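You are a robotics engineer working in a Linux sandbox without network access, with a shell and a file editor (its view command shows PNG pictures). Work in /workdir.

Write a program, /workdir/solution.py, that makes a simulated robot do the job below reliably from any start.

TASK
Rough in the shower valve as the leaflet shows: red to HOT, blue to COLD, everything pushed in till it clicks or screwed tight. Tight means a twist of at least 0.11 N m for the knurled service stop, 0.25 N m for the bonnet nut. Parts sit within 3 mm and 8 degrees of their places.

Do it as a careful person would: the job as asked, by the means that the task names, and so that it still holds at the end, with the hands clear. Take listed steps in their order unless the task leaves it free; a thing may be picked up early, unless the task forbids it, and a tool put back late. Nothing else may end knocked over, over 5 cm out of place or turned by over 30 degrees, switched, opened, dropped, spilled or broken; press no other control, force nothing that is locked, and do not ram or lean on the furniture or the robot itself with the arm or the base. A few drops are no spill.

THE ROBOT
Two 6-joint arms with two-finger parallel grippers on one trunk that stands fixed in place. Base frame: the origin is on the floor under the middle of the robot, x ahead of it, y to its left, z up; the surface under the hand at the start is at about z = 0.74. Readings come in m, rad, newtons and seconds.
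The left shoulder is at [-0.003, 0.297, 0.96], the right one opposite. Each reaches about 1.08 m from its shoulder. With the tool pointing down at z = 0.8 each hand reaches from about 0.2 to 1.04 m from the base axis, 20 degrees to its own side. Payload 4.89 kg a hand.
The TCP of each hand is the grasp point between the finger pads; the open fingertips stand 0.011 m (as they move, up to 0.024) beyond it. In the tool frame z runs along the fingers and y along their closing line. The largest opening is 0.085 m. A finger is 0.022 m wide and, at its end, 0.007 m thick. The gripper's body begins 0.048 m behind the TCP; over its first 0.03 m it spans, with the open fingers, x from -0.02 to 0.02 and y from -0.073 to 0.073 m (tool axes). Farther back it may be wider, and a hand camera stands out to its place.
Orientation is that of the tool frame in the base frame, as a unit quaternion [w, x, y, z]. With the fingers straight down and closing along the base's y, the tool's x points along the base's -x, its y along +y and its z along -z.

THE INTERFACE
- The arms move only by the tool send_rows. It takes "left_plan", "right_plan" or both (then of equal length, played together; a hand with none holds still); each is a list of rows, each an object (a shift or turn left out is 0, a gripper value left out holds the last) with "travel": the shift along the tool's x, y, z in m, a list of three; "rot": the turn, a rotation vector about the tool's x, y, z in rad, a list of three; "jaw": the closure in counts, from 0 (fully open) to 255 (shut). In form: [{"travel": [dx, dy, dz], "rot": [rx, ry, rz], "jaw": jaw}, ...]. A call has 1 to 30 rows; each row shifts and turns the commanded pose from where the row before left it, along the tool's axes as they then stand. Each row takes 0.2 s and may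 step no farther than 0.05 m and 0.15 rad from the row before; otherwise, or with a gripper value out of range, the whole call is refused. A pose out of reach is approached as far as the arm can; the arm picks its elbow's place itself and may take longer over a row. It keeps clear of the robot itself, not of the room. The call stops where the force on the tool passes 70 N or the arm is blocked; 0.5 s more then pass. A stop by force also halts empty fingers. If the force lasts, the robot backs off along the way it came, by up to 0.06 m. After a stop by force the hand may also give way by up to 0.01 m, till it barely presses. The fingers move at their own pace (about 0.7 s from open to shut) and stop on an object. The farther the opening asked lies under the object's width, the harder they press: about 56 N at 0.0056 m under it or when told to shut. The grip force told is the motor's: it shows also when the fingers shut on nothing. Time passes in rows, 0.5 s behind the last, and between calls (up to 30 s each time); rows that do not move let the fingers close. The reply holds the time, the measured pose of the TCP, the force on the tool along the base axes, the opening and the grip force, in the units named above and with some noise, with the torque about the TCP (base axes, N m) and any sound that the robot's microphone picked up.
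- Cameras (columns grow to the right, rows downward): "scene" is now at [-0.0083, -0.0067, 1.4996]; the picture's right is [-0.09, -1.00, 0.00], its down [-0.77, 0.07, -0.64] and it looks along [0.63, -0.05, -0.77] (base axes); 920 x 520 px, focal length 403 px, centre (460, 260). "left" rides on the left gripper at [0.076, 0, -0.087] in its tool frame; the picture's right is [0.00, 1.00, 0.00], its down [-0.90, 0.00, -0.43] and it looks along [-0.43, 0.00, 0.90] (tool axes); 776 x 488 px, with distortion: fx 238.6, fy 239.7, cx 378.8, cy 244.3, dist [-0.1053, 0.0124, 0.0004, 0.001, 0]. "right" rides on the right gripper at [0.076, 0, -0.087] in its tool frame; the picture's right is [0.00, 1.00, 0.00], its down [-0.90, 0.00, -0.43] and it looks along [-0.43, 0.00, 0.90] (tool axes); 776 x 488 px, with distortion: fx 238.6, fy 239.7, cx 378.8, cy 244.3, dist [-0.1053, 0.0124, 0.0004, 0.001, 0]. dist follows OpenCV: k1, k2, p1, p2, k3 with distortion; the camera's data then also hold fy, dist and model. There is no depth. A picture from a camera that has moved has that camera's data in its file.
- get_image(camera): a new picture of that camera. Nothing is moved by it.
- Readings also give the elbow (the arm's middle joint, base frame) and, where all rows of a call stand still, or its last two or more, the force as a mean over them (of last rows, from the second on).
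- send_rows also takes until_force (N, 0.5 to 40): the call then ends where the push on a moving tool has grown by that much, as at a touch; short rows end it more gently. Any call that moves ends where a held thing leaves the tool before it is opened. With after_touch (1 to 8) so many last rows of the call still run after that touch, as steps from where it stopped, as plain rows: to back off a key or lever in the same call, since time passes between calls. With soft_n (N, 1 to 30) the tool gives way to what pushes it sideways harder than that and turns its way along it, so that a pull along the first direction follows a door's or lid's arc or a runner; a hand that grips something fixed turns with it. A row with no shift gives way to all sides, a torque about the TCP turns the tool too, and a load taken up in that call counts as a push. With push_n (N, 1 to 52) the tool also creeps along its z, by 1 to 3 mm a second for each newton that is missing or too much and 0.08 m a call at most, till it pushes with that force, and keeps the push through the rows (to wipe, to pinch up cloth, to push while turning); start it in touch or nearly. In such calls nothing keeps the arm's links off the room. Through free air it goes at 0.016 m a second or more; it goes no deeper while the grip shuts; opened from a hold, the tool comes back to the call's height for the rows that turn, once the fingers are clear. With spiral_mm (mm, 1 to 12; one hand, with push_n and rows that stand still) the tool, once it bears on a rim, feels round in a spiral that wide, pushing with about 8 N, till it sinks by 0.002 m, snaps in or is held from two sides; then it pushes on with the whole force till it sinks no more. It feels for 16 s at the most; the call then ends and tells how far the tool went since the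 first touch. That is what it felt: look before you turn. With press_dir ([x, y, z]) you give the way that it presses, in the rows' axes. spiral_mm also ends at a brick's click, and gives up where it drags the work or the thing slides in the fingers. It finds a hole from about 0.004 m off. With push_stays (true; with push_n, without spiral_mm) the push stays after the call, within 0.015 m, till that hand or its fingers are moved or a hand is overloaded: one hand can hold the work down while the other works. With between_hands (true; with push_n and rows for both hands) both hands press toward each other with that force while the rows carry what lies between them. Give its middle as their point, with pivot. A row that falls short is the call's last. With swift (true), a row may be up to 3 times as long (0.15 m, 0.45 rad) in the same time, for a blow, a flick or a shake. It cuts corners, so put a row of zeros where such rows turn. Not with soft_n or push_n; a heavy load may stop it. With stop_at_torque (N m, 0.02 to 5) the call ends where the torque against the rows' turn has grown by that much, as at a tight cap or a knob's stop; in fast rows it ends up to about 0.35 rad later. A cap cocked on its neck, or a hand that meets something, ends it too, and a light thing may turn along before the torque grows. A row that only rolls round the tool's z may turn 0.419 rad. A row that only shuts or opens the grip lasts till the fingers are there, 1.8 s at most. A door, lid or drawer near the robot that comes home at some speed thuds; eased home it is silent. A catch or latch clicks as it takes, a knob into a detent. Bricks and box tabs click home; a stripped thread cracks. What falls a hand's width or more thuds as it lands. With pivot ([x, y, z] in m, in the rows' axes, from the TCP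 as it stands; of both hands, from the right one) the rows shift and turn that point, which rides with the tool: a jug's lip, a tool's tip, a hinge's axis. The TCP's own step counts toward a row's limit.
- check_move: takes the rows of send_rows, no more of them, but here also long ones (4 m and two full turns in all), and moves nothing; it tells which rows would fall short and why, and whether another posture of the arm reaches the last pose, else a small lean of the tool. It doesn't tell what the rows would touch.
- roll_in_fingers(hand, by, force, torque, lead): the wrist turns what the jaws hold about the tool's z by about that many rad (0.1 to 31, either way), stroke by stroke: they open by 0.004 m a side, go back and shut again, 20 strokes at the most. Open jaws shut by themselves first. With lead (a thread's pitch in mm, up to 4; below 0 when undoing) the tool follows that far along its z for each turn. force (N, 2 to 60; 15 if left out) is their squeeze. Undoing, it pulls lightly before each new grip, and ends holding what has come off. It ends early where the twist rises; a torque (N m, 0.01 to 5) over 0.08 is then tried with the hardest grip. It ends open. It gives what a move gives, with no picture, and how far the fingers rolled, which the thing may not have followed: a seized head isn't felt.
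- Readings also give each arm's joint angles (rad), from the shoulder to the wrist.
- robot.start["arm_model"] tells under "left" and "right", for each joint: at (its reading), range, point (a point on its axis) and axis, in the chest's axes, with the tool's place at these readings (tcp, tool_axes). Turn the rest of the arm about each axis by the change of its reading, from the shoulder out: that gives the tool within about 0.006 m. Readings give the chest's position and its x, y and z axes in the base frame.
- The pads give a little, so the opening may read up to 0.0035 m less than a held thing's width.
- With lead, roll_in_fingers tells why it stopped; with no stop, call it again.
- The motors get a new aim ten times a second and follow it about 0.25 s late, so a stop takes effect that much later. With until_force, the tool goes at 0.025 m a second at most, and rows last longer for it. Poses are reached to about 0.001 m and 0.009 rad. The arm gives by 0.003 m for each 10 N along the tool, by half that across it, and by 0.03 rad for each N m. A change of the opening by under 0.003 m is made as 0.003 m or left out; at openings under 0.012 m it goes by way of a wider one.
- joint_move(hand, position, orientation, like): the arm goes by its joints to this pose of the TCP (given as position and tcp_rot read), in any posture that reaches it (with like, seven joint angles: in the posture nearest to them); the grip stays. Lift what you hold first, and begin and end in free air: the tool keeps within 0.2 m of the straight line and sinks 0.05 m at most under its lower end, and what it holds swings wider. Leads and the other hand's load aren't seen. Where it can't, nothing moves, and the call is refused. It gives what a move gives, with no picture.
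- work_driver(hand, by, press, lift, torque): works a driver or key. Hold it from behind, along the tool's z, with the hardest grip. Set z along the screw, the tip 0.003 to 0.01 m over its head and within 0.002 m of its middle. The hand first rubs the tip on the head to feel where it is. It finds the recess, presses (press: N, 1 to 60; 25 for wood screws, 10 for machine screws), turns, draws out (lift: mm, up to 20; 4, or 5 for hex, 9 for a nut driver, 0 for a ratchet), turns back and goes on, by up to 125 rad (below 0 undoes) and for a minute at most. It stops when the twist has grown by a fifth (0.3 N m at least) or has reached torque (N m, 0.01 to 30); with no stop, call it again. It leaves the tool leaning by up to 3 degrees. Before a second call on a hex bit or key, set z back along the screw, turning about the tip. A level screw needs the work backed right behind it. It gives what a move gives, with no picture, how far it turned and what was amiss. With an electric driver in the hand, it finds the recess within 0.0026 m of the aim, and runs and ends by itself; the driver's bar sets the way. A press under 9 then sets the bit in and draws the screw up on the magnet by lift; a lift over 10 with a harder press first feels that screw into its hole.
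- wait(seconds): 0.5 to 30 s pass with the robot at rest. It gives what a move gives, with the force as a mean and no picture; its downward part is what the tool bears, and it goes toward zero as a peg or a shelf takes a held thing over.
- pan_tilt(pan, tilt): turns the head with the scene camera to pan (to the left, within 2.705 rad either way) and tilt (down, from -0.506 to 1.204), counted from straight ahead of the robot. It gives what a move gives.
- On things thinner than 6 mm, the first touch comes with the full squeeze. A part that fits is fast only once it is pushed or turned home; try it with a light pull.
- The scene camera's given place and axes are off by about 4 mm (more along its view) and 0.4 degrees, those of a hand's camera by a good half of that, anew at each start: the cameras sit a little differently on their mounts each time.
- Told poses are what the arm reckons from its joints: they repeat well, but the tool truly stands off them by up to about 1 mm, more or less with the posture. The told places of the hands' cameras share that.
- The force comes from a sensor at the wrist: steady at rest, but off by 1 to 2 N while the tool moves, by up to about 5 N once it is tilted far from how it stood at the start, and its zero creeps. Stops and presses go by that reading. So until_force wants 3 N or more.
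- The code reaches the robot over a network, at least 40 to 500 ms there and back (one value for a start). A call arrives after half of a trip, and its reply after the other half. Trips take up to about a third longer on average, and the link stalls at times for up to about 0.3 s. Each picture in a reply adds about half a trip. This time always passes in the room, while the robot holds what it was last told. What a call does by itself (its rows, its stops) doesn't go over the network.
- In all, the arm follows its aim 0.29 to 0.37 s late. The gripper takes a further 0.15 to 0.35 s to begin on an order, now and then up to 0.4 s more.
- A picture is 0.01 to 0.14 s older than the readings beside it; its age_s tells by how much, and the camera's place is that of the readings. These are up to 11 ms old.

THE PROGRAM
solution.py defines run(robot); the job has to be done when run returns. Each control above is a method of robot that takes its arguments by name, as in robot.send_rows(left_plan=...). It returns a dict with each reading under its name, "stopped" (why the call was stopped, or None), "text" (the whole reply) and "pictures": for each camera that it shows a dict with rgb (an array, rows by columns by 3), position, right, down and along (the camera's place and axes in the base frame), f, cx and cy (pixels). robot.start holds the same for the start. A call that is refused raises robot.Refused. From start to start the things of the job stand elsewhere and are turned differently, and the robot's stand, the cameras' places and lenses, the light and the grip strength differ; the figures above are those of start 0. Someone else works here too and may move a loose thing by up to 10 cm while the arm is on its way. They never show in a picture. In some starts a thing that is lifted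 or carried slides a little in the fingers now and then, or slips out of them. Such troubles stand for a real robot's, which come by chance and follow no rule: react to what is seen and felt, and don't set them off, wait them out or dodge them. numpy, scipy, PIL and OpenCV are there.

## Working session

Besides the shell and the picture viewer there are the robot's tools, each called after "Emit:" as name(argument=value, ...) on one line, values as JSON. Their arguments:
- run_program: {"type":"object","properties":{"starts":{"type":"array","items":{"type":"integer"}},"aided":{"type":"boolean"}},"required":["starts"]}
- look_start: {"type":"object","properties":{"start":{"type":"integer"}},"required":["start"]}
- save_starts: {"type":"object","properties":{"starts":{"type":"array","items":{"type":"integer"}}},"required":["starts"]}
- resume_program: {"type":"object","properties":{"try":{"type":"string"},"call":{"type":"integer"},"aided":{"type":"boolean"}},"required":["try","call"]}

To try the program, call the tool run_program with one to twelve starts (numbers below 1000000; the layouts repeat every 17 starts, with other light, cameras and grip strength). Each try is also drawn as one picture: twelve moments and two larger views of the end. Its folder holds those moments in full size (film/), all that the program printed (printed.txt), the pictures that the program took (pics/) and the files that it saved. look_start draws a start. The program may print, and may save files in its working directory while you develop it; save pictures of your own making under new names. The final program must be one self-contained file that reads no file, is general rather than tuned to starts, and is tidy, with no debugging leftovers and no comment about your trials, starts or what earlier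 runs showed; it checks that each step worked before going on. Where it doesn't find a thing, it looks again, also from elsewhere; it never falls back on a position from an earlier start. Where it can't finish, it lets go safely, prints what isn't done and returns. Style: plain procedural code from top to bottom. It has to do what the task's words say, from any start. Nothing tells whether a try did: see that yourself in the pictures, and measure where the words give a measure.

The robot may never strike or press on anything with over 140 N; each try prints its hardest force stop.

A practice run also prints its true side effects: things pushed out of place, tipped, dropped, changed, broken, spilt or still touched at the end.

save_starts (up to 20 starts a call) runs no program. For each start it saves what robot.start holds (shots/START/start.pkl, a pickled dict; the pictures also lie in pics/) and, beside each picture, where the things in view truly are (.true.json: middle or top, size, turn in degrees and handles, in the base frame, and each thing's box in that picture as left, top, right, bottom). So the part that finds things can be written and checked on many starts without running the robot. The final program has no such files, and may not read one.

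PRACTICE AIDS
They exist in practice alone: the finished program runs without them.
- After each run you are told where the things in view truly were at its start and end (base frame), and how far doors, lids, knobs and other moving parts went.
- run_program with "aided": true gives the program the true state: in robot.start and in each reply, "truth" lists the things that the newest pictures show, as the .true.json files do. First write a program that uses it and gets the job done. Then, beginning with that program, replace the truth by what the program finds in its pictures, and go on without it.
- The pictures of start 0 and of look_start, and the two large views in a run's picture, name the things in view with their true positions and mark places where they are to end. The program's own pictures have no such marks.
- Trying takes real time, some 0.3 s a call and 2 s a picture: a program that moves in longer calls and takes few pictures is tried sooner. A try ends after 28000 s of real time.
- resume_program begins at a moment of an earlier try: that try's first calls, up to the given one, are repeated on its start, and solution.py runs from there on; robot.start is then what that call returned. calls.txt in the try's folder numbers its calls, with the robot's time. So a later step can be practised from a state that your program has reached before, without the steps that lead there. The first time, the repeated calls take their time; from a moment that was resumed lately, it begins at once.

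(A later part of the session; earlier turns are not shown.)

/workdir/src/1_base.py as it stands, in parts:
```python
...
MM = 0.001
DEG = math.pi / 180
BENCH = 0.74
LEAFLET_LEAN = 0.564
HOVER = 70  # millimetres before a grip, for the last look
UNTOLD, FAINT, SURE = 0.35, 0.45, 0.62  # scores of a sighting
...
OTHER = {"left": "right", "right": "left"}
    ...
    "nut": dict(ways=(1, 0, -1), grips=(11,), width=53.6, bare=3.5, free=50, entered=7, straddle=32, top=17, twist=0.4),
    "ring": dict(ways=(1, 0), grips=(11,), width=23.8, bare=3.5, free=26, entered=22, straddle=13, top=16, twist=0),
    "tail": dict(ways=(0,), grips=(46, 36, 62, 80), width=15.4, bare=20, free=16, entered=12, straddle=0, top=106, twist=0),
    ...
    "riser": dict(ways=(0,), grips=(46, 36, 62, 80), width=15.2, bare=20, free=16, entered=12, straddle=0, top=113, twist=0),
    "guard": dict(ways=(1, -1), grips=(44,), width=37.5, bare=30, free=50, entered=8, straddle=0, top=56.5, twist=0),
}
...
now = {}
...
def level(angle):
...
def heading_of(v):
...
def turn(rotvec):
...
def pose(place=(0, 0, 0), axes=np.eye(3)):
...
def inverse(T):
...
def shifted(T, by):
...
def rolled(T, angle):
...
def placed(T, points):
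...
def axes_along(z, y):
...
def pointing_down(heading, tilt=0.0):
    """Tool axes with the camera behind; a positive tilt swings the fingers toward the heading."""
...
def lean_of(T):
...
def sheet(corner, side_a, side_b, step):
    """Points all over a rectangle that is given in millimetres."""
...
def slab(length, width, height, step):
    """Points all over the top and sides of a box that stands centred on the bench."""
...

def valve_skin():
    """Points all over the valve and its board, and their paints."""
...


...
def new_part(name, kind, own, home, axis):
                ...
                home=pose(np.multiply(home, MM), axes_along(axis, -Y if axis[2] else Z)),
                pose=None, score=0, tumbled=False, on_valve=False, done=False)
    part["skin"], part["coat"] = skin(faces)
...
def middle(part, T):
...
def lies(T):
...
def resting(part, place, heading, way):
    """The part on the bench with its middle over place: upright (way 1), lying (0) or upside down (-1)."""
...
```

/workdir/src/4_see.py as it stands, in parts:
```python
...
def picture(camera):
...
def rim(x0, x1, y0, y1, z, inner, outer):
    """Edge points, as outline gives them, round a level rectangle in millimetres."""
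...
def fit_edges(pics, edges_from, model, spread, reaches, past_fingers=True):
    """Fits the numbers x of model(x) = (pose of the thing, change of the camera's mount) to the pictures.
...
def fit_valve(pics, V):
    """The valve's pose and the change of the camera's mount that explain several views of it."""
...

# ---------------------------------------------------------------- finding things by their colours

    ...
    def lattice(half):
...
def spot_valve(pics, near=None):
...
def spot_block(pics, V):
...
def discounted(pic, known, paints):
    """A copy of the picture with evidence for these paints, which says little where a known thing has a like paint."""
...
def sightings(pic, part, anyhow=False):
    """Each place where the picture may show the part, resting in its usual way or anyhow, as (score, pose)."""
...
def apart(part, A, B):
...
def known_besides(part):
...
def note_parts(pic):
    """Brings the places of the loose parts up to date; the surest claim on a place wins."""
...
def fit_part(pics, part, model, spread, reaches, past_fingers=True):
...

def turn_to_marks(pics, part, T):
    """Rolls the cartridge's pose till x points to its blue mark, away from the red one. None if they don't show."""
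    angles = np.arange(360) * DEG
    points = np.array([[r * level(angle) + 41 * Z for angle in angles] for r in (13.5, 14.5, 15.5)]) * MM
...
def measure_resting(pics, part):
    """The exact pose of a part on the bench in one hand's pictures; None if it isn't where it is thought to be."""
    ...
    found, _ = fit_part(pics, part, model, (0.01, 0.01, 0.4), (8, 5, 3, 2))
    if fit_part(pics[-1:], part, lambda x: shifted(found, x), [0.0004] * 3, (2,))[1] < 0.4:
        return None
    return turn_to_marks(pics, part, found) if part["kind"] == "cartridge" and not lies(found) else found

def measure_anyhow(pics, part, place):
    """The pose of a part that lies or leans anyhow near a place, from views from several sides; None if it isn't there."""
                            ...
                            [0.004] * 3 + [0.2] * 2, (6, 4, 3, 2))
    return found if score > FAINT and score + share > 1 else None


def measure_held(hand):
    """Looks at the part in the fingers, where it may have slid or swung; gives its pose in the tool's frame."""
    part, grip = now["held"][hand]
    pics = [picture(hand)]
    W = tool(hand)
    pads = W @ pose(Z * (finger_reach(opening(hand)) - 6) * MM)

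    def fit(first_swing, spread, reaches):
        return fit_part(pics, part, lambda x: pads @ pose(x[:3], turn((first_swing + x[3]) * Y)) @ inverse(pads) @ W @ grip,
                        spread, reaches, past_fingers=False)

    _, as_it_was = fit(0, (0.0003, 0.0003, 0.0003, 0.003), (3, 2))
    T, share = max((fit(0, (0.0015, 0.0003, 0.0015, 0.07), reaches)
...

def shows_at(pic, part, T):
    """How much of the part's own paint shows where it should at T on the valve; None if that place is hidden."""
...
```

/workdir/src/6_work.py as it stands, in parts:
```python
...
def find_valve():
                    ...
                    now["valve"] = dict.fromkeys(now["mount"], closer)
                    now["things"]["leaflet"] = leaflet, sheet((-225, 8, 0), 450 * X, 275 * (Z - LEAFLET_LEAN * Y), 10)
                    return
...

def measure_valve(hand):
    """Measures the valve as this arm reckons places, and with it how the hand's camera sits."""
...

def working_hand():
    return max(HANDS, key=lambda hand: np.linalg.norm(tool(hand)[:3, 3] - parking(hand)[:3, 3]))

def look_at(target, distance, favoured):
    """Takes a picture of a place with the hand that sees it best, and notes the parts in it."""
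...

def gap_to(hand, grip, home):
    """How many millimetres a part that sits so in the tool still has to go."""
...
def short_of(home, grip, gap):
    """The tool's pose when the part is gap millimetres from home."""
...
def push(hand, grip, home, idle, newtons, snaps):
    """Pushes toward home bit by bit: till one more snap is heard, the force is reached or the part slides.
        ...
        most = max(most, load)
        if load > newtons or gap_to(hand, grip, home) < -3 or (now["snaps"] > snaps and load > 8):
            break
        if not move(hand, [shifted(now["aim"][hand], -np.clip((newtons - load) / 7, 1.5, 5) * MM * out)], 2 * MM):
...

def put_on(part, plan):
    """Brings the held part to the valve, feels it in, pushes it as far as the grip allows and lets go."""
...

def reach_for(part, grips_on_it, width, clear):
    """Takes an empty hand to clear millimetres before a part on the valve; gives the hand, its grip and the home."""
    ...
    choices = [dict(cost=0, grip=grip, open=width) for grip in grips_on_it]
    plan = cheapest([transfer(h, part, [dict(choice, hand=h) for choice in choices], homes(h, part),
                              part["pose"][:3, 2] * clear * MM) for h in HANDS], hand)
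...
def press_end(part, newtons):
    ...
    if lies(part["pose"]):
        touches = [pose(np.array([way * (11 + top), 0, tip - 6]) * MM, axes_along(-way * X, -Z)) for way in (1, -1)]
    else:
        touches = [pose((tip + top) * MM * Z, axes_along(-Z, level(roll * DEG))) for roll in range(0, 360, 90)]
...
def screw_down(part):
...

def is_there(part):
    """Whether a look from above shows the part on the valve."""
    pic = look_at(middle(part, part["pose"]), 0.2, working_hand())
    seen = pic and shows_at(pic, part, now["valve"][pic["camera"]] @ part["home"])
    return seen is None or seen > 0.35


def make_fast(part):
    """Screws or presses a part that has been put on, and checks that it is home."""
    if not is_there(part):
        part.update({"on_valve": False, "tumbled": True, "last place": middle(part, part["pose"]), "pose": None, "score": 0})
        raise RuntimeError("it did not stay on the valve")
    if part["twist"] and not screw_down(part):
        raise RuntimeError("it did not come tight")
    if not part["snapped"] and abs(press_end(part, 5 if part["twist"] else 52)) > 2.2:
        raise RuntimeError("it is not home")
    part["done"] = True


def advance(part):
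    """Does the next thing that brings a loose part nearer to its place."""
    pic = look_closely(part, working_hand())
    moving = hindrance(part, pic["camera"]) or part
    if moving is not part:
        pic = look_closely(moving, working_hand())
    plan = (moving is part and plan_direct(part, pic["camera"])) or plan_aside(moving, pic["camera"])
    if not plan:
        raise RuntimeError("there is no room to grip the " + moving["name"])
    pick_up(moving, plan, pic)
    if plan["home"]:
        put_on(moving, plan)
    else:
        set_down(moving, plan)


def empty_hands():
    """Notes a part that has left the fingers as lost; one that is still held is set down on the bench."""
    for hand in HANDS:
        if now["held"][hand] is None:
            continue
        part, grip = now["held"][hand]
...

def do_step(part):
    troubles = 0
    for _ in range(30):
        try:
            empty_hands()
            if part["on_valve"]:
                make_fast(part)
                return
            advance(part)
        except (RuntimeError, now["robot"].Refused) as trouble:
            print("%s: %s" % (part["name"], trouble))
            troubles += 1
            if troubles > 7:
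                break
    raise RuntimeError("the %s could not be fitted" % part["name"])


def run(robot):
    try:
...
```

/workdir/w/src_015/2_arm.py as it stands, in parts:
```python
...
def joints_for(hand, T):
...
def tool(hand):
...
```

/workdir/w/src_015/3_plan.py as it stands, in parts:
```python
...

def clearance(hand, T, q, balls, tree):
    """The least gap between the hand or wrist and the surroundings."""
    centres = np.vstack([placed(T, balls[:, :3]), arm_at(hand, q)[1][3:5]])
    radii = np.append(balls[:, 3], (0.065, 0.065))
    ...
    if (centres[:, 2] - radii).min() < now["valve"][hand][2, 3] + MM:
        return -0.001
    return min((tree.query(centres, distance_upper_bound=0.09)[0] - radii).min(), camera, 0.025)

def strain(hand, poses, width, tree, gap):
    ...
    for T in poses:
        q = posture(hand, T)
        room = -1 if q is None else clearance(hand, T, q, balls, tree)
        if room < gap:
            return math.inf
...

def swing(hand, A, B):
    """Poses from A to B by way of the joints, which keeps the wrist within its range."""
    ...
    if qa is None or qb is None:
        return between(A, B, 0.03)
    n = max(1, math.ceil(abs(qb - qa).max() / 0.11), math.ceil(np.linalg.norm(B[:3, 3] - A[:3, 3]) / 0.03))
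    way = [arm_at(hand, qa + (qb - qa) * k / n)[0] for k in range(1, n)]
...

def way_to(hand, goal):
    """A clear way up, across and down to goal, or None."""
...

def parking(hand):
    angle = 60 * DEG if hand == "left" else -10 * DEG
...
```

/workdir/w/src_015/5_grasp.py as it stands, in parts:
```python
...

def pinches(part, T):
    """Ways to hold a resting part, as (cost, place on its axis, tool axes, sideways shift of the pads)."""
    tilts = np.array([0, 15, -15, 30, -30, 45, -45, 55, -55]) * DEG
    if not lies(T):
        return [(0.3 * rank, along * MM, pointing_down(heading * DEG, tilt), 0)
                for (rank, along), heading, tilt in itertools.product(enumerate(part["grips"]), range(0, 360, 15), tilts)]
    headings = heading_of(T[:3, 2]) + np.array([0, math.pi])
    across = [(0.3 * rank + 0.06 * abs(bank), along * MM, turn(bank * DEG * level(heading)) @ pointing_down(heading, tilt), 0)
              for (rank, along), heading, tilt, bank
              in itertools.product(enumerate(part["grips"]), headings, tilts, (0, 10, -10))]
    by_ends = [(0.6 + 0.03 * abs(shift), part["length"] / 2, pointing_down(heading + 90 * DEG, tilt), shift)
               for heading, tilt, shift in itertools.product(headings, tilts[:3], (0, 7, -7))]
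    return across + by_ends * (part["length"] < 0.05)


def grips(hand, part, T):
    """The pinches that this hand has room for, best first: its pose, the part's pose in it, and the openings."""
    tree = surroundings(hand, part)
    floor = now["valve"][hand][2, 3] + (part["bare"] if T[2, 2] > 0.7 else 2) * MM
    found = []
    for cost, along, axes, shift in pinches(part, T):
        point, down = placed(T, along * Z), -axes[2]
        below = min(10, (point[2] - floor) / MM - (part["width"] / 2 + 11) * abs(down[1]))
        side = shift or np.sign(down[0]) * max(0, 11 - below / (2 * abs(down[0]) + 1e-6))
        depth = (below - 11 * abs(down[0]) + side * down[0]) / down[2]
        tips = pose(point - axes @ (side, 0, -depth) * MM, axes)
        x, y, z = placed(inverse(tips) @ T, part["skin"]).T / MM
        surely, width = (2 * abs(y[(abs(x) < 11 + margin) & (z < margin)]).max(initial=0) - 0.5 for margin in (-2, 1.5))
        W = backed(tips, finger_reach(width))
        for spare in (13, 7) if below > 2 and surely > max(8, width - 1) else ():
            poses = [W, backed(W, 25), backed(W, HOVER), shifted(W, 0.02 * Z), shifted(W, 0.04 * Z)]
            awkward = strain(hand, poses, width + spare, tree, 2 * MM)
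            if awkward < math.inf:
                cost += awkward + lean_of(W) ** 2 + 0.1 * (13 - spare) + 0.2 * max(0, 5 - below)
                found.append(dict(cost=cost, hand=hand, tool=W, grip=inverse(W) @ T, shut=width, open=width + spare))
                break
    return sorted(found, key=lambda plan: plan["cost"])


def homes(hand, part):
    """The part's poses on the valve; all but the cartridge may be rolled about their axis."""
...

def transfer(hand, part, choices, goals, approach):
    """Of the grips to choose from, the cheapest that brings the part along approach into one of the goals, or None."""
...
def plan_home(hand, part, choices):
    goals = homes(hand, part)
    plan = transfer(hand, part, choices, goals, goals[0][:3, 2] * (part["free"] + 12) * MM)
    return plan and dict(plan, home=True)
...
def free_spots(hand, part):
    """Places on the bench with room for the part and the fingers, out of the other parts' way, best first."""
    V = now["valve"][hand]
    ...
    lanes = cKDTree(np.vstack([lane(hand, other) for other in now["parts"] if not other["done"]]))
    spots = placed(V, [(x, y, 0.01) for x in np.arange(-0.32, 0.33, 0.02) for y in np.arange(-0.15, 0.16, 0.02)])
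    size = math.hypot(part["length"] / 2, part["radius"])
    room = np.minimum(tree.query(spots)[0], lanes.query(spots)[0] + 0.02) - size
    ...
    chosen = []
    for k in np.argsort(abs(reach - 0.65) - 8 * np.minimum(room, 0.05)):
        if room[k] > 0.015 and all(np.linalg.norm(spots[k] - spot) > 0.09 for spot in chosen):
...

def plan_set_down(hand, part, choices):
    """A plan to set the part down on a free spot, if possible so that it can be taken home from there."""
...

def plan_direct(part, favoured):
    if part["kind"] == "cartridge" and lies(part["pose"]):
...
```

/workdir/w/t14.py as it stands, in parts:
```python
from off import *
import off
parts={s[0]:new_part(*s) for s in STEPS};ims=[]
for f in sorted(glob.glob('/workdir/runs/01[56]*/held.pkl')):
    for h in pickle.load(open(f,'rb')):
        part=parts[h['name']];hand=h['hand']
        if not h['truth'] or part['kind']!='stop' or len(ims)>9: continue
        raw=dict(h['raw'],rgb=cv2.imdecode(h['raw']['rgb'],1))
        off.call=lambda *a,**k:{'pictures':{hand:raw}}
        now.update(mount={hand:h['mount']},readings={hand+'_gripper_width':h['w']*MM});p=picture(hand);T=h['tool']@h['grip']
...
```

```bash
cd /workdir; python - <<'E'
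def sub(f,a,b,new):
    s=open(f).read();i=s.index(a);j=s.index(b,i) if b else len(s)
    open(f,'w').write(s[:i]+new+s[j:])
def rep(f,a,b):
    s=open(f).read();assert s.count(a)==1,(f,a,s.count(a));open(f,'w').write(s.replace(a,b))
open('w/ed.py','w').write('''def sub(f,a,b,new):
    s=open(f).read();i=s.index(a);j=s.index(b,i) if b else len(s)
    open(f,'w').write(s[:i]+new+s[j:])
def rep(f,a,b):
    s=open(f).read();assert s.count(a)==1,(f,a,s.count(a));open(f,'w').write(s.replace(a,b))
B,A,P,S,G,W=['/workdir/src/'+n+'.py' for n in ('1_base','2_arm','3_plan','4_see','5_grasp','6_work')]
''')
exec(open('w/ed.py').read())
sub(S,'def measure_held(hand):','def shows_at(','''def measure_held(hand):
    """The held part's pose in the tool's frame, where it may have slid or swung, and the share of edges that match."""
    part, grip = now["held"][hand]
    pics, W = [picture(hand)], tool(hand)
    pads = pose(Z * (finger_reach(opening(hand)) - 6) * MM)
    T, share = max((fit_part(pics, part, lambda x: W @ pads @ pose(x[:3], turn(x[3] * Y)) @ inverse(pads) @ grip,
                             (0.0015, 0.0003, 0.0015, 0.07), reaches, past_fingers=False)
                    for reaches in ((20, 14, 10, 6, 4, 3, 2), (10, 6, 4, 3, 2))), key=lambda found: found[1])
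    return inverse(W) @ T, share


''')
rep(S,'''    if fit_part(pics[-1:], part, lambda x: shifted(found, x), [0.0004] * 3, (2,))[1] < 0.4:
        return None
''','''    if matching_edges(pics[-1], part, found) < 0.4:
        return None
''')
rep(S,'''def turn_to_marks(''','''def matching_edges(pic, part, T, slack=0.4 * MM):
    return fit_part([pic], part, lambda x: shifted(T, x), [slack] * 3, (3, 2))[1]


def turn_to_marks(''')
rep(S,'''    """Rolls the cartridge's pose till x points to its blue mark, away from the red one. None if they don't show."""
''','''    """Rolls an upright cartridge's pose till x points from its red mark to the blue one. None if they don't show."""
    if part["kind"] != "cartridge" or lies(T):
        return T
''')
rep(S,'''    return turn_to_marks(pics, part, found) if part["kind"] == "cartridge" and not lies(found) else found''','''    return turn_to_marks(pics, part, found)''')
rep(S,'''    return found if score > FAINT and score + share > 1 else None''','''    return turn_to_marks(pics, part, found) if score > FAINT and score + share > 1 else None''')
rep(S,'''# ---------------------------------------------------------------- finding things by their colours''','''def fit_leaflet(pics, L):
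    """The leaflet's exact pose, from the edges near its foot."""
    edges = rim(-210, 210, -80, 0, 0, "print", "bench")
    edges = edges[edges[:, 4] >= 0]
    leaning = pose(axes=turn(-math.atan(1 / LEAFLET_LEAN) * X))
    T, _, share = fit_edges(pics, lambda eye: edges, lambda x: (L @ pose((*x[:2], 0), turn(x[2] * Z)) @ leaning, np.eye(4)),
                            np.array([0.02, 0.02, 0.1]), (20, 14, 9, 6, 4, 3))
    return T @ inverse(leaning), share


# ---------------------------------------------------------------- finding things by their colours''')
rep(B,'''def valve_skin():''','''def leaflet_skin(margin):
    return sheet((-210 - margin, margin, 0), (420 + 2 * margin) * X, 275 * (Z - LEAFLET_LEAN * Y), 5)


def valve_skin():''')

# ---- planning
sub(P,'def way_to(hand, goal):','def parking(hand):','''def room_at(hand, T, balls, tree):
    q = posture(hand, T)
    return -1 if q is None else clearance(hand, T, q, balls, tree)


def low_way(hand, start, goal, load, tree):
    """Poses that carry a part straight from above start to above goal, no higher than it takes; or None."""
    part, grip = now["held"][hand]
    way = [start] + swing(hand, start, goal, 0.015)
    centres = np.linspace(middle(part, start @ grip), middle(part, goal @ grip), len(way))
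    heights = []
    for k, (T, centre) in enumerate(zip(way, centres)):
        T = shifted(T, (centre - middle(part, T @ grip)) * (1, 1, 0))
        lowest = T[2, 3] + BENCH + 0.03 - (placed(T, load[:, :3])[:, 2] - load[:, 3]).min()
        lowest = lowest if 0 < k < len(way) - 1 else max(lowest, T[2, 3])
        way[k] = shifted(T, -T[2, 3] * Z)
        heights.append(next((height for height in lowest + np.arange(0, 0.2, 0.008)
                             if room_at(hand, shifted(way[k], height * Z), load, tree) > 0.016), None))
    if None in heights:
        return None
    heights = np.max([heights, heights[:1] + heights[:-1], heights[1:] + heights[-1:]], axis=0)
    heights = np.minimum(np.maximum.accumulate(heights), np.maximum.accumulate(heights[::-1])[::-1])
    return [shifted(T, height * Z) for T, height in zip(way, heights)]


def way_to(hand, goal):
    """A clear way up, across and down to goal, or None."""
    start = now["aim"][hand]
    part, grip = now["held"][hand] or (None, None)
    tree = surroundings(hand, part)
    fingers = hand_balls(opening(hand))
    load = np.vstack([fingers, part_balls(part, grip)]) if part else fingers
    ways = [low_way(hand, start, goal, load, tree)] if part else []
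    for height in BENCH + np.array([0.12, 0.15, 0.18, 0.21, 0.25, 0.30]):
        up = raised(hand, start, height)
        ways.append([up] + swing(hand, up, raised(hand, goal, height)))
    for way in filter(None, ways):
        upright = [T for T in between(start, way[0], 0.02) + between(goal, way[-1], 0.02)
                   if min(np.linalg.norm(T[:3, 3] - end[:3, 3]) for end in (start, goal)) > 0.02]
        if (all(room_at(hand, T, load, tree) > 0.012 for T in way[1:-1])
                and all(room_at(hand, T, fingers, tree) > 0 for T in upright)):
            return way + [goal]
    return None


def travel(hand, goal):
    """Takes the hand to goal round whatever stands on the bench, gently if it carries a part."""
    park(OTHER[hand])
    if np.linalg.norm((tool(hand) - now["aim"][hand])[:3, 3]) > 5 * MM:
        now["aim"][hand] = tool(hand)
    step = 0.018 if now["held"][hand] else 0.045
    way = way_to(hand, goal)
    if way is None:
        way = way_to(hand, pose(placed(now["valve"][hand], (0, 0.03, 0.26)), pointing_down(0)))
        if way and move(hand, way, step):
            way = way_to(hand, goal)
    if way is None:
        raise RuntimeError("no clear way for the %s hand" % hand)
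    if not move(hand, way, step):
        slipped = now["held"][hand] and opening(hand) < 5
        raise RuntimeError("it slipped out of the fingers" if slipped else "the %s hand was stopped on its way" % hand)


''')
rep(P,'''        if way and move(hand, way, step):
            way = way_to(hand, goal)
''','''        way = way_to(hand, goal) if way and move(hand, way, step) else None
''')
rep(P,'def swing(hand, A, B):','def swing(hand, A, B, step=0.03):')
rep(P,'return between(A, B, 0.03)','return between(A, B, step)')
rep(P,'A[:3, 3]) / 0.03))','A[:3, 3]) / step))')
sub(P,'def room_at(','def low_way(','')
sub(P,'def clearance(','    centres = np.vstack','''def clearance(hand, T, balls, tree):
    """The least gap between the hand or wrist and the surroundings; below zero if the arm can't go there."""
    q = posture(hand, T)
    if q is None:
        return -1
''')
rep(P,'''        return -0.001
''','''        return -1
''')
rep(P,'''        q = posture(hand, T)
        room = -1 if q is None else clearance(hand, T, q, balls, tree)
''','''        q, room = joints_for(hand, T), clearance(hand, T, balls, tree)
''')
s=open(P).read();open(P,'w').write(s.replace('room_at(','clearance('))

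sub(G,'def pinches(','def homes(','''def pinches(part, T):
    """Ways to hold a resting part, as (cost, place on its axis, tool axes, sideways shift of the pads)."""
    tilts = np.array([0, 15, -15, 30, -30, 45, -45, 55, -55]) * DEG
    axis, found = T[:3, 2], []
    across = level(heading_of(axis) + 90 * DEG)
    for roll in range(0, 360, 10 if lies(T) else 15):
        closing = turn(roll * DEG * axis) @ across
        down = closing * closing[2] - Z
        if abs(closing[2]) < (0.55 if part["tumbled"] else 0.2):
            found += [(0.3 * rank + 3.5 * abs(closing[2]), along * MM, axes_along(turn(tilt * closing) @ down, closing), 0)
                      for (rank, along), tilt in itertools.product(enumerate(part["grips"]), tilts)]
    if part["length"] < 0.05 and abs(axis[2]) < 0.55:
        found += [(0.6 + 0.03 * abs(shift), part["length"] / 2, axes_along(turn(tilt * axis) @ (axis * axis[2] - Z), way * axis), shift)
                  for way, tilt, shift in itertools.product((1, -1), tilts[:5], (0, 7, -7))]
    return found


def grips(hand, part, T):
    """The pinches that this hand has room for, best first: its pose, the part's pose in it, and the openings."""
    tree = surroundings(hand, part)
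    floor = T[2, 3] + part["bare"] * MM * T[2, 2] if T[2, 2] > 0.7 else now["valve"][hand][2, 3] + 2 * MM
    found = []
    for (cost, along, axes, shift), most in itertools.product(pinches(part, T), (10, 5) if part["tumbled"] else (10,)):
        point, down = placed(T, along * Z), -axes[2]
        below = min(most, (point[2] - floor) / MM - (part["width"] / 2 + 11) * abs(down[1]) * (floor < BENCH + 0.01))
        side = shift or np.sign(down[0]) * max(0, 11 - below / (2 * abs(down[0]) + 1e-6))
        depth = (below - 11 * abs(down[0]) + side * down[0]) / down[2]
        tips = pose(point - axes @ (side, 0, -depth) * MM, axes)
        x, y, z = placed(inverse(tips) @ T, part["skin"]).T / MM
        surely, width = (2 * abs(y[(abs(x) < 11 + margin) & (z < margin)]).max(initial=0) - 0.5 for margin in (-2, 1.5))
        W = backed(tips, finger_reach(width))
        for spare in (13, 7) if below > 2 and max(8, width - 1) < surely < 70 else ():
            poses = [W, backed(W, 25), backed(W, HOVER), shifted(W, 0.02 * Z), shifted(W, 0.04 * Z)]
            awkward = strain(hand, poses, width + spare, tree, 2 * MM)
            if awkward < math.inf:
                cost += awkward + lean_of(W) ** 2 + 0.1 * (13 - spare) + 0.2 * max(0, 5 - below) + 0.02 * (10 - most)
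                found.append(dict(cost=cost, hand=hand, tool=W, grip=inverse(W) @ T, shut=width, open=width + spare))
                break
    return sorted(found, key=lambda plan: plan["cost"])


''')
rep(G,'''    spots = placed(V, [(x, y, 0.01) for x in np.arange(-0.32, 0.33, 0.02) for y in np.arange(-0.15, 0.16, 0.02)])
''','''    lattice = np.array([(x, y, 0.01) for x in np.arange(-0.32, 0.33, 0.02) for y in np.arange(-0.19, 0.14, 0.02)])
    spots = placed(V, lattice)
''')
rep(G,'''abs(reach - 0.65) - 8 * np.minimum(room, 0.05))''','''abs(reach - 0.65) + 2 * np.maximum(lattice[:, 1], 0) - 8 * np.minimum(room, 0.04))''')
rep(G,'''out of the other parts' way, best first''','''away from its edge and the other parts' lanes''')
sub(G,'def plan_set_down(','def plan_direct(','''def set_downs(hand, part, choices, way):
    """Plans that set the part down in one way of resting on a free spot, best first."""
    plans = []
    for (rank, spot), heading, choice in itertools.product(enumerate(free_spots(hand, part)), range(0, 360, 60), choices):
        goal = shifted(resting(part, spot, heading * DEG, way), (now["valve"][hand][2, 3] - BENCH) * Z)
        goals = [rolled(goal, half_turn - heading_of(choice["grip"][1])) for half_turn in (0, math.pi)]
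        plan = transfer(hand, part, [choice], goals[:1] if way else goals, 0.03 * Z)
        if plan:
            plans.append(dict(plan, home=False, cost=plan["cost"] + 0.15 * rank + 2 * part["ways"].index(way)))
    return sorted(plans, key=lambda plan: plan["cost"])


def best_of_each(plans, sort):
    return list({tuple(np.round(sort(plan), 1)): plan for plan in reversed(plans)}.values())


def plan_set_down(hand, part, choices):
    """A plan to set the part down, if possible in its usual way and so that it can be taken home from there."""
    for way in part["ways"]:
        plans = set_downs(hand, part, best_of_each(choices, lambda plan: plan["grip"][:3, 2]), way)
        distinct = sorted(best_of_each(plans, lambda plan: plan["goal"][:2, 2:].flat), key=lambda plan: plan["cost"])
        for plan in distinct[:8 if way == part["ways"][0] == 0 else 0]:
            onward = plan_home(hand, part, grips(hand, part, plan["goal"]))
            if onward and onward["cost"] < 1.8:
                return plan
        if plans:
            return plans[0]
    return None


''')
rep(B,'"guard": dict(ways=(1, -1)','"guard": dict(ways=(1, 0, -1)')
rep(B,'"ring": dict(ways=(1, 0),','"ring": dict(ways=(1, 0, -1),')

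rep(W,'leaflet, sheet((-225, 8, 0), 450 * X, 275 * (Z - LEAFLET_LEAN * Y), 10)','leaflet, leaflet_skin(12)')
sub(W,'def measure_valve(','def working_hand(','''def views_round(hand, target, distance):
    pics = []
    for view in varied_views(hand, target, distance, 4):
        travel(hand, view)
        pics.append(picture(hand))
    return pics


def measure_valve(hand):
    """Measures the valve as this arm reckons places, and with it how the hand's camera sits."""
    V = now["valve"][hand]
    for distance in (0.17, 0.21):
        pics = views_round(hand, placed(V, 0.04 * Z), distance)
        if not pics:
            return
        found, mount, share = fit_valve(pics, spot_valve(pics, V)[1])
        if share > 0.6:
            now["valve"][hand], now["mount"][hand] = found, mount
            return
    raise RuntimeError("the %s camera could not measure the valve" % hand)


''')
sub(W,'def look_at(','def gap_to(','''def viewer(target, distance):
    """The hand that sees a place best, and its pose for that; (None, None) if neither can."""
    views = [(view[0] + 0.5 * (hand != working_hand()), hand, view[1])
             for hand in HANDS for view in [best_view(hand, target, distance)] if view]
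    return min(views, key=lambda view: view[0], default=(0, None, None))[1:]


def look_at(target, distance):
    """Takes a picture of a place, if a hand can see it, and notes the parts in it."""
    hand, view = viewer(target, distance)
    if hand is None:
        return None
    travel(hand, view)
    pic = picture(hand)
    note_parts(pic)
    return pic


def examine(part, place):
    """Looks at a place from several sides, and tells whether the part is there in any pose."""
    hand, _ = viewer(place, 0.17)
    pics = hand and views_round(hand, place, 0.17)
    T = measure_anyhow(pics, part, place) if pics else None
    if T is not None:
        part.update(pose=T, score=1, last_seen=middle(part, T))
    return T is not None


def search(part):
    """Looks for a part where it was last, then all over the bench; tells whether it was found."""
    V = now["valve"]["left"]
    part.update(pose=None, score=0, tumbled=True)
    last = part.get("last_seen", V[:3, 3])
    if "last_seen" in part and examine(part, last):
        return True
    places = placed(V, [(x, y, 0) for x in np.linspace(-0.4, 0.4, 5) for y in (-0.2, 0.1)])
    places = [last * (1, 1, 0) + BENCH * Z] + sorted(places, key=lambda place: np.linalg.norm(place - last))
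    hints, tried = [], [last]
    for place in places:
        pic = look_at(place, 0.26)
        if pic:
            hints += sightings(discounted(pic, known_besides(part), part["paints"]), part, anyhow=True)
        for score, T in sorted(hints, key=lambda hint: -hint[0]):
            worth_it = score > SURE + 0.1 or (place is places[-1] and len(tried) < 8)
            if worth_it and np.linalg.norm((tried - middle(part, T))[:, :2], axis=1).min() > 0.04:
                tried.append(middle(part, T))
                if examine(part, middle(part, T)):
                    return True
    return False


def survey():
    """Looks over the whole bench for the parts and for what else stands there."""
    places = [(-0.33, -0.15), (-0.33, 0.11), (-0.11, 0.13), (-0.11, -0.13),
              (0.11, -0.13), (0.11, 0.13), (0.33, 0.11), (0.33, -0.15)]
    V = now["valve"]["left"]
    pics = [pic for x, y in places for pic in [look_at(placed(V, (x, y, 0)), 0.27)] if pic]
    score, block = spot_block(pics, V)
    if score > 0.3:
        now["things"]["block"] = block, slab(92, 46, 20, 3)
    leaflet, share = fit_leaflet(pics, now["things"]["leaflet"][0])
    if share > 0.4:
        now["things"]["leaflet"] = leaflet, leaflet_skin(1)
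    for part in sorted(now["parts"], key=lambda part: -part["radius"]):
        if part["score"] < SURE:
            search(part)


# ---------------------------------------------------------------- handling a part

def look_closely(part):
    """Measures a loose part from near by, after looking for it if need be; gives pictures that can serve again."""
    for _ in range(3):
        if part["pose"] is None:
            break
        part["last_seen"] = middle(part, part["pose"])
        pic = None if part["tumbled"] else look_at(part["last_seen"], 0.16)
        if pic is None or part["pose"] is None:
            break
        if np.linalg.norm(middle(part, part["pose"]) - part["last_seen"]) < 0.03:
            part["pose"] = measure_resting([pic], part)
            if part["pose"] is not None:
                return [pic]
    if not search(part):
        raise RuntimeError("it is nowhere to be seen")
    return []


def let_go(hand, width):
    now["held"][hand] = None
    set_fingers(hand, width)
    move(hand, [backed(now["aim"][hand], 50)], 0.012)


def still_held(hand, plan):
    if abs(opening(hand) - plan["shut"]) > 2.5:
        raise RuntimeError("it is not in the fingers as it should be")


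def last_look(hand, part, pics):
    """The part's pose once more, from just above; it may have been moved meanwhile."""
    pic = picture(hand)
    if part["tumbled"]:
        matching = matching_edges(discounted(pic, known_besides(part), []), part, part["pose"], MM)
        T = part["pose"] if matching > 0.25 else None
    else:
        T = measure_resting([earlier for earlier in pics if earlier["camera"] == hand] + [pic], part)
    if T is None or apart(part, T, part["pose"]) > 4 * MM:
        note_parts(pic)
        raise RuntimeError("it is no longer where it was")
    return T


def pick_up(part, plan, pics):
    hand = plan["hand"]
    set_fingers(hand, plan["open"])
    travel(hand, backed(plan["tool"], HOVER))
    T = last_look(hand, part, pics)
    W = T @ inverse(plan["grip"])
    move(hand, [backed(W, HOVER - 15)])
    settle(hand, backed(W, HOVER - 15), Z * HOVER * MM)
    if not move(hand, [W], 4 * MM, until_force=7):
        if np.linalg.norm(tool(hand)[:3, 3] - W[:3, 3]) > 2.5 * MM:
            let_go(hand, plan["open"])
            raise RuntimeError("the fingers met something on their way down")
        move(hand, [shifted(tool(hand), MM * Z)])
    set_fingers(hand, 0)
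    if abs(opening(hand) - plan["shut"]) > 2.5:
        let_go(hand, plan["open"])
        raise RuntimeError("the fingers missed it")
    grip = inverse(tool(hand)) @ T
    now["held"][hand] = part, shifted(plan["grip"], (grip - plan["grip"])[:3, 3] * (1, 0, 1))
    from_home = (inverse(now["valve"][hand] @ part["home"]) @ T)[:3, 3] / MM
    if math.hypot(*from_home[:2]) < 6 and from_home[2] < part["free"]:
        move(hand, [shifted(now["aim"][hand], (part["free"] + 5 - from_home[2]) * MM * T[:3, 2])], 3 * MM)
    move(hand, [shifted(now["aim"][hand], 0.03 * Z)], 0.01)
    still_held(hand, plan)


def set_down(part, plan):
    hand = plan["hand"]
    W = plan["goal"] @ inverse(now["held"][hand][1])
    travel(hand, shifted(W, 0.03 * Z))
    move(hand, [shifted(W, -2 * MM * Z)], 2 * MM, until_force=4)
    still_held(hand, plan)
    part.update(pose=plan["goal"], score=1, tumbled=round(plan["goal"][2, 2]) != part["ways"][0])
    let_go(hand, plan["open"])


''')
rep(W,'''        if load > newtons or gap_to(hand, grip, home) < -3 or (now["snaps"] > snaps and load > 8):
''','''        give = np.linalg.norm((tool(hand) - now["aim"][hand])[:3, 3])
        if load > newtons or give > 0.025 or gap_to(hand, grip, home) < -3 or (now["snaps"] > snaps and load > 8):
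''')
sub(W,'def put_on(','def reach_for(','''def line_up(part, plan):
    """Brings the held part before its place and checks how it sits in the fingers; gives the plan that then holds."""
    hand = plan["hand"]
    for _ in range(3):
        grip = now["held"][hand][1]
        before = short_of(plan["goal"], grip, part["free"] + 12)
        if not np.allclose(before, now["aim"][hand]):
            travel(hand, before)
        still_held(hand, plan)
        seen, share = measure_held(hand)
        slide = inverse(grip) @ seen
        if np.linalg.norm(slide[:3, 3]) < 2.4 * MM and slide[2, 2] > math.cos(5 * DEG) and (share > 0.38 or part["troubles"]):
            return plan
        now["held"][hand] = part, seen
        plan = share > 0.68 and plan_home(hand, part, [dict(plan, grip=seen, cost=0)])
        if not plan:
            break
    raise RuntimeError("it has slid in the fingers")


def feel_in(part, plan):
    """Feels the lined-up part in and pushes a push fit as far as the grip allows; tells whether it is past every rim."""
    hand, home, grip = plan["hand"], plan["goal"], now["held"][plan["hand"]][1]
    move(hand, [short_of(home, grip, part["free"] + 5)], 4 * MM)
    settle(hand, short_of(home, grip, part["free"] + 5), grip[:3, 3])
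    idle, snaps = force(hand), now["snaps"]
    move(hand, [short_of(home, grip, -1)], 2 * MM, until_force=5)
    still_held(hand, plan)
    if gap_to(hand, grip, home) > part["entered"]:
        call("send_rows", **{hand + "_plan": [{}] * 3}, push_n=12, spiral_mm=5,
             press_dir=(-home[:3, 2] @ tool(hand)[:3, :3]).tolist())
        now["aim"][hand] = tool(hand)
        still_held(hand, plan)
    if gap_to(hand, grip, home) < part["entered"] and not part["twist"]:
        push(hand, grip, home, idle, 46, snaps)
    part["snapped"] = now["snaps"] > snaps and gap_to(hand, grip, home) < 4
    return gap_to(hand, grip, home) < min(part["entered"], 24)


def put_on(part, plan):
    """Puts the held part in its place; a push fit that doesn't click is drawn out and tried once more."""
    hand = plan["hand"]
    for last_try in (False, True):
        plan = line_up(part, plan)
        if feel_in(part, plan) and (part["snapped"] or part["twist"] or part["kind"] == "cartridge" or last_try):
            part.update(on_valve=True, pose=plan["goal"], score=1)
            let_go(hand, plan["open"])
            return
        move(hand, [short_of(plan["goal"], now["held"][hand][1], part["free"] + 12)], 4 * MM)
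    raise RuntimeError("it would not go in")


''')
rep(W,'''        touches = [pose(np.array([way * (11 + top), 0, tip - 6]) * MM, axes_along(-way * X, -Z)) for way in (1, -1)]
''','''        touches = [pose(np.array([way * 11, 0, tip - 6]) * MM, turn(tilt * DEG * Y) @ axes_along(-way * X, -Z)) @ pose(-top * MM * Z)
                   for way in (1, -1) for tilt in ((0, 20, -20) if part["kind"] == "riser" else (0,))]
''')
sub(W,'def is_there(','def do_step(','''def is_there(part):
    """Whether a look from above shows the part on the valve."""
    pic = look_at(middle(part, part["pose"]), 0.2)
    seen = pic and shows_at(pic, part, now["valve"][pic["camera"]] @ part["home"])
    return seen is None or seen > 0.35


def lose(part, place):
    part.update(on_valve=False, tumbled=True, pose=None, score=0, last_seen=place)


def make_fast(part):
    """Screws or presses a part that has been put on, and checks that it is home; if not, it counts as loose again."""
    for _ in range(2 * is_there(part)):
        if part["twist"] and not screw_down(part):
            continue
        if part["snapped"] or abs(press_end(part, 5 if part["twist"] else 52)) < 2.2:
            part["done"] = True
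            return
    lose(part, middle(part, part["pose"]))
    raise RuntimeError("it is not home")


def advance(part):
    """Does the next thing that brings a loose part nearer to its place."""
    pics = look_closely(part)
    moving = hindrance(part, working_hand()) or part
    if moving is not part:
        pics = look_closely(moving)
    plan = (moving is part and plan_direct(part, working_hand())) or plan_aside(moving, working_hand())
    if not plan:
        raise RuntimeError("there is no room to grip the " + moving["name"])
    pick_up(moving, plan, pics)
    if plan["home"]:
        put_on(moving, plan)
    else:
        set_down(moving, plan)


def empty_hands():
    """Notes a part that has left the fingers as lost; one that is still held is set down."""
    for hand in HANDS:
        if now["held"][hand] is None:
            continue
        part, grip = now["held"][hand]
        width = opening(hand)
        plan = width > 5 and plan_set_down(hand, part, [dict(cost=0, hand=hand, grip=grip, shut=width, open=width + 10)])
        if plan:
            set_down(part, plan)
            continue
        if width > 5:
            move(hand, [shifted(tool(hand), (BENCH - tool(hand)[2, 3]) * Z)], 4 * MM, until_force=4)
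        lose(part, middle(part, tool(hand) @ grip) * (1, 1, 0) + (BENCH + 0.02) * Z)
        let_go(hand, width + 10 * (width > 5))
        set_fingers(hand, 40)


''')
sub(W,'def do_step(','def run(','''def do_step(part):
    for _ in range(16):
        try:
            empty_hands()
            if part["on_valve"]:
                make_fast(part)
                return
            advance(part)
        except (RuntimeError, now["robot"].Refused) as trouble:
            print("%s: %s" % (part["name"], trouble))
            part["troubles"] += 1
            if part["troubles"] > 7:
                break
    raise RuntimeError("the %s could not be fitted" % part["name"])


''')
rep(B,'pose=None, score=0, tumbled=False','pose=None, score=0, troubles=0, tumbled=False')
E
cat w/t10.py
```

```text
from off import *
def do(part,aside,o):
    pl=(None if aside else plan_direct(part,'left')) or plan_aside(part,'left')
    if not pl: o.append(part['kind']+' NONE|');return True
    h=pl['hand'];grip=pl['grip'];end=pl['goal']@inverse(grip)
    now['aim'][h]=shifted(pl['tool'],0.04*Z);now['held'][h]=(part,grip);now['readings'][h+'_gripper_width']=pl['shut']*MM
    w=way_to(h,shifted(end,pl['goal'][:3,2]*(part['free']+12)*MM if pl['home'] else 0.03*Z));now['held'][h]=None
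    if pl['cost']>(1.6 if part['kind']=='stop' else 0.5) or not pl['home'] or not w: o.append('%s %s %.1f w%d %d/%d%s%s%s|'%(part['kind'][:3],h[0],pl['cost'],pl['shut'],round(lean_of(pl['tool'])/DEG),round(lean_of(end)/DEG),'' if pl['home'] else ' ASIDE' if aside else ' RELAY',' NARROW'*int(pl['open']-pl['shut']<10),'' if w else ' NOWAY'))
    T=pl['goal'];part['pose']=resting(part,middle(part,T),heading_of(T[:3,2]),0) if lies(T) and not pl['home'] else T
    return pl['home']
for n in map(int,sys.argv[1:]):
    world(n);o=[n];t=time.time()
    for part in now['parts']:
        for k in range(4):
            q=hindrance(part,'left')
            if q: do(q,True,o)
            elif do(part,False,o): break
        part.update(pose=now['valve']['left']@part['home'],on_valve=True,done=True)
    print(*o,round(time.time()-t),flush=True)
```

```bash
cd /workdir; python - <<'E'
exec(open('w/ed.py').read())
rep(G,'''        goals = [rolled(goal, half_turn - heading_of(choice["grip"][1])) for half_turn in (0, math.pi)]
        plan = transfer(hand, part, [choice], goals[:1] if way else goals, 0.03 * Z)
''','''        rolls = range(0, 360, 360 if way else 15 if abs(choice["grip"][1, 2]) > 0.7 else 180)
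        goals = [rolled(goal, roll * DEG - heading_of(choice["grip"][1])) for roll in rolls]
        plan = transfer(hand, tree, [choice], goals, 0.03 * Z)
''')
rep(G,'''best first."""
    plans = []
''','''best first."""
    tree, plans = surroundings(hand, part), []
''')
rep(G,'def transfer(hand, part, choices','def transfer(hand, tree, choices')
rep(G,'''or None."""
    tree = surroundings(hand, part)
    best, least''','''or None."""
    best, least''')
rep(G,'plan = transfer(hand, part, choices, goals, goals','plan = transfer(hand, surroundings(hand, part), choices, goals, goals')
rep(W,'transfer(h, part, [dict','transfer(h, surroundings(h, part), [dict')
rep(S,'''    return turn_to_marks(pics, part, found) if score > FAINT and score + share > 1 else None''','''    axis = found[:3, 2] * ((1, 1, 0) if lies(found) else Z)
    if np.linalg.norm(axis) > math.cos(4 * DEG):
        found = pose(middle(part, found), axes_along(axis, found[:3, 1])) @ inverse(centre)
    now["last fit"] = score, share
    return turn_to_marks(pics, part, found) if score > FAINT and score + share > 1 else None''')
rep('w/t10.py',"        part.update(pose=now","""        if part['name']==flip:
            continue
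        part.update(pose=now""")
rep('w/t10.py',"for n in map","flip=''\nfor n in map")
rep('w/t10.py',"'' if w else ' NOWAY'","'' if w else ' NOWAY'")
rep('w/t10.py',"now['held'][h]=None\n","""lw=LW[0];now['held'][h]=None
    if w and not(lw and lw[0] is w[0]): o.append(part['kind']+' HIGH%d'%bool(lw))
""")
rep('w/t10.py',"def do(","""import off
LW=[None];_l=low_way
def _lw(*a): LW[0]=_l(*a);return LW[0]
off.low_way=_lw
class Ok(Exception): pass
def _ok(*a): raise Ok
off.set_fingers=_ok
def do(""")
rep('w/t10.py',"on_valve=True,done=True)\n","""on_valve=True,done=True)
        try: press_end(part,5)
        except Ok: pass
        except RuntimeError: o.append(part['kind']+' NOPRESS')
""")
E
cd w;  export OMP_NUM_THREADS=1; (timeout 560 python t10.py 17 19 21 23 25 27 29 31 > o1.txt 2>&1 &  timeout 560 python t10.py 18 20 22 24 26 28 30 32 > o2.txt 2>&1; wait); cat o1.txt o2.txt
```

```text
17 sto l 2.1 w21 31/60| 35
19 sto l 1.2 w28 0/0 RELAY| gua l 0.1 w37 15/15 ASIDE| plu l 0.2 w23 15/15 ASIDE| 55
21 sto l 0.9 w28 0/0 RELAY| cap l 0.8 w24 10/10| gua l 0.1 w37 15/15 ASIDE| 51
23 gua l 1.0 w37 30/30| 39
25 30
27 sto l 0.7 w11 0/0 RELAY| nut l 0.7 w53 30/30| tai l 1.8 w15 10/10| plu l 0.0 w23 0/0 ASIDE| riser HIGH0 riser NOPRESS 53
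29 sto l 0.2 w21 15/15 RELAY| gua l 0.6 w37 30/30| 49
31 cap l 0.0 w24 0/0 ASIDE| 36
18 36
20 sto l 1.7 w21 30/60| sto l 0.6 w21 30/30 RELAY| plu l 1.1 w23 18/16| 40
22 sto l 0.7 w11 0/0 RELAY| gua l 1.2 w37 45/45| 43
24 gua l 0.0 w37 0/0 ASIDE| tai l 1.0 w15 0/0| cap l 0.0 w24 0/0 ASIDE| cap l 0.0 w24 0/0 ASIDE| cap l 0.0 w24 0/0 ASIDE| cap l 0.0 w24 0/0 ASIDE| cap l 1.6 w24 30/30| 65
26 plu l 0.8 w39 0/0 ASIDE| gua l 1.5 w37 45/45| 41
28 plu l 0.0 w23 0/0 ASIDE| gua l 1.2 w37 45/45| 37
30 plu l 0.0 w23 0/0 ASIDE| gua l 0.8 w37 30/30| 41
32 sto l 0.7 w11 0/0 RELAY| rin l 1.1 w23 30/30| 49
```

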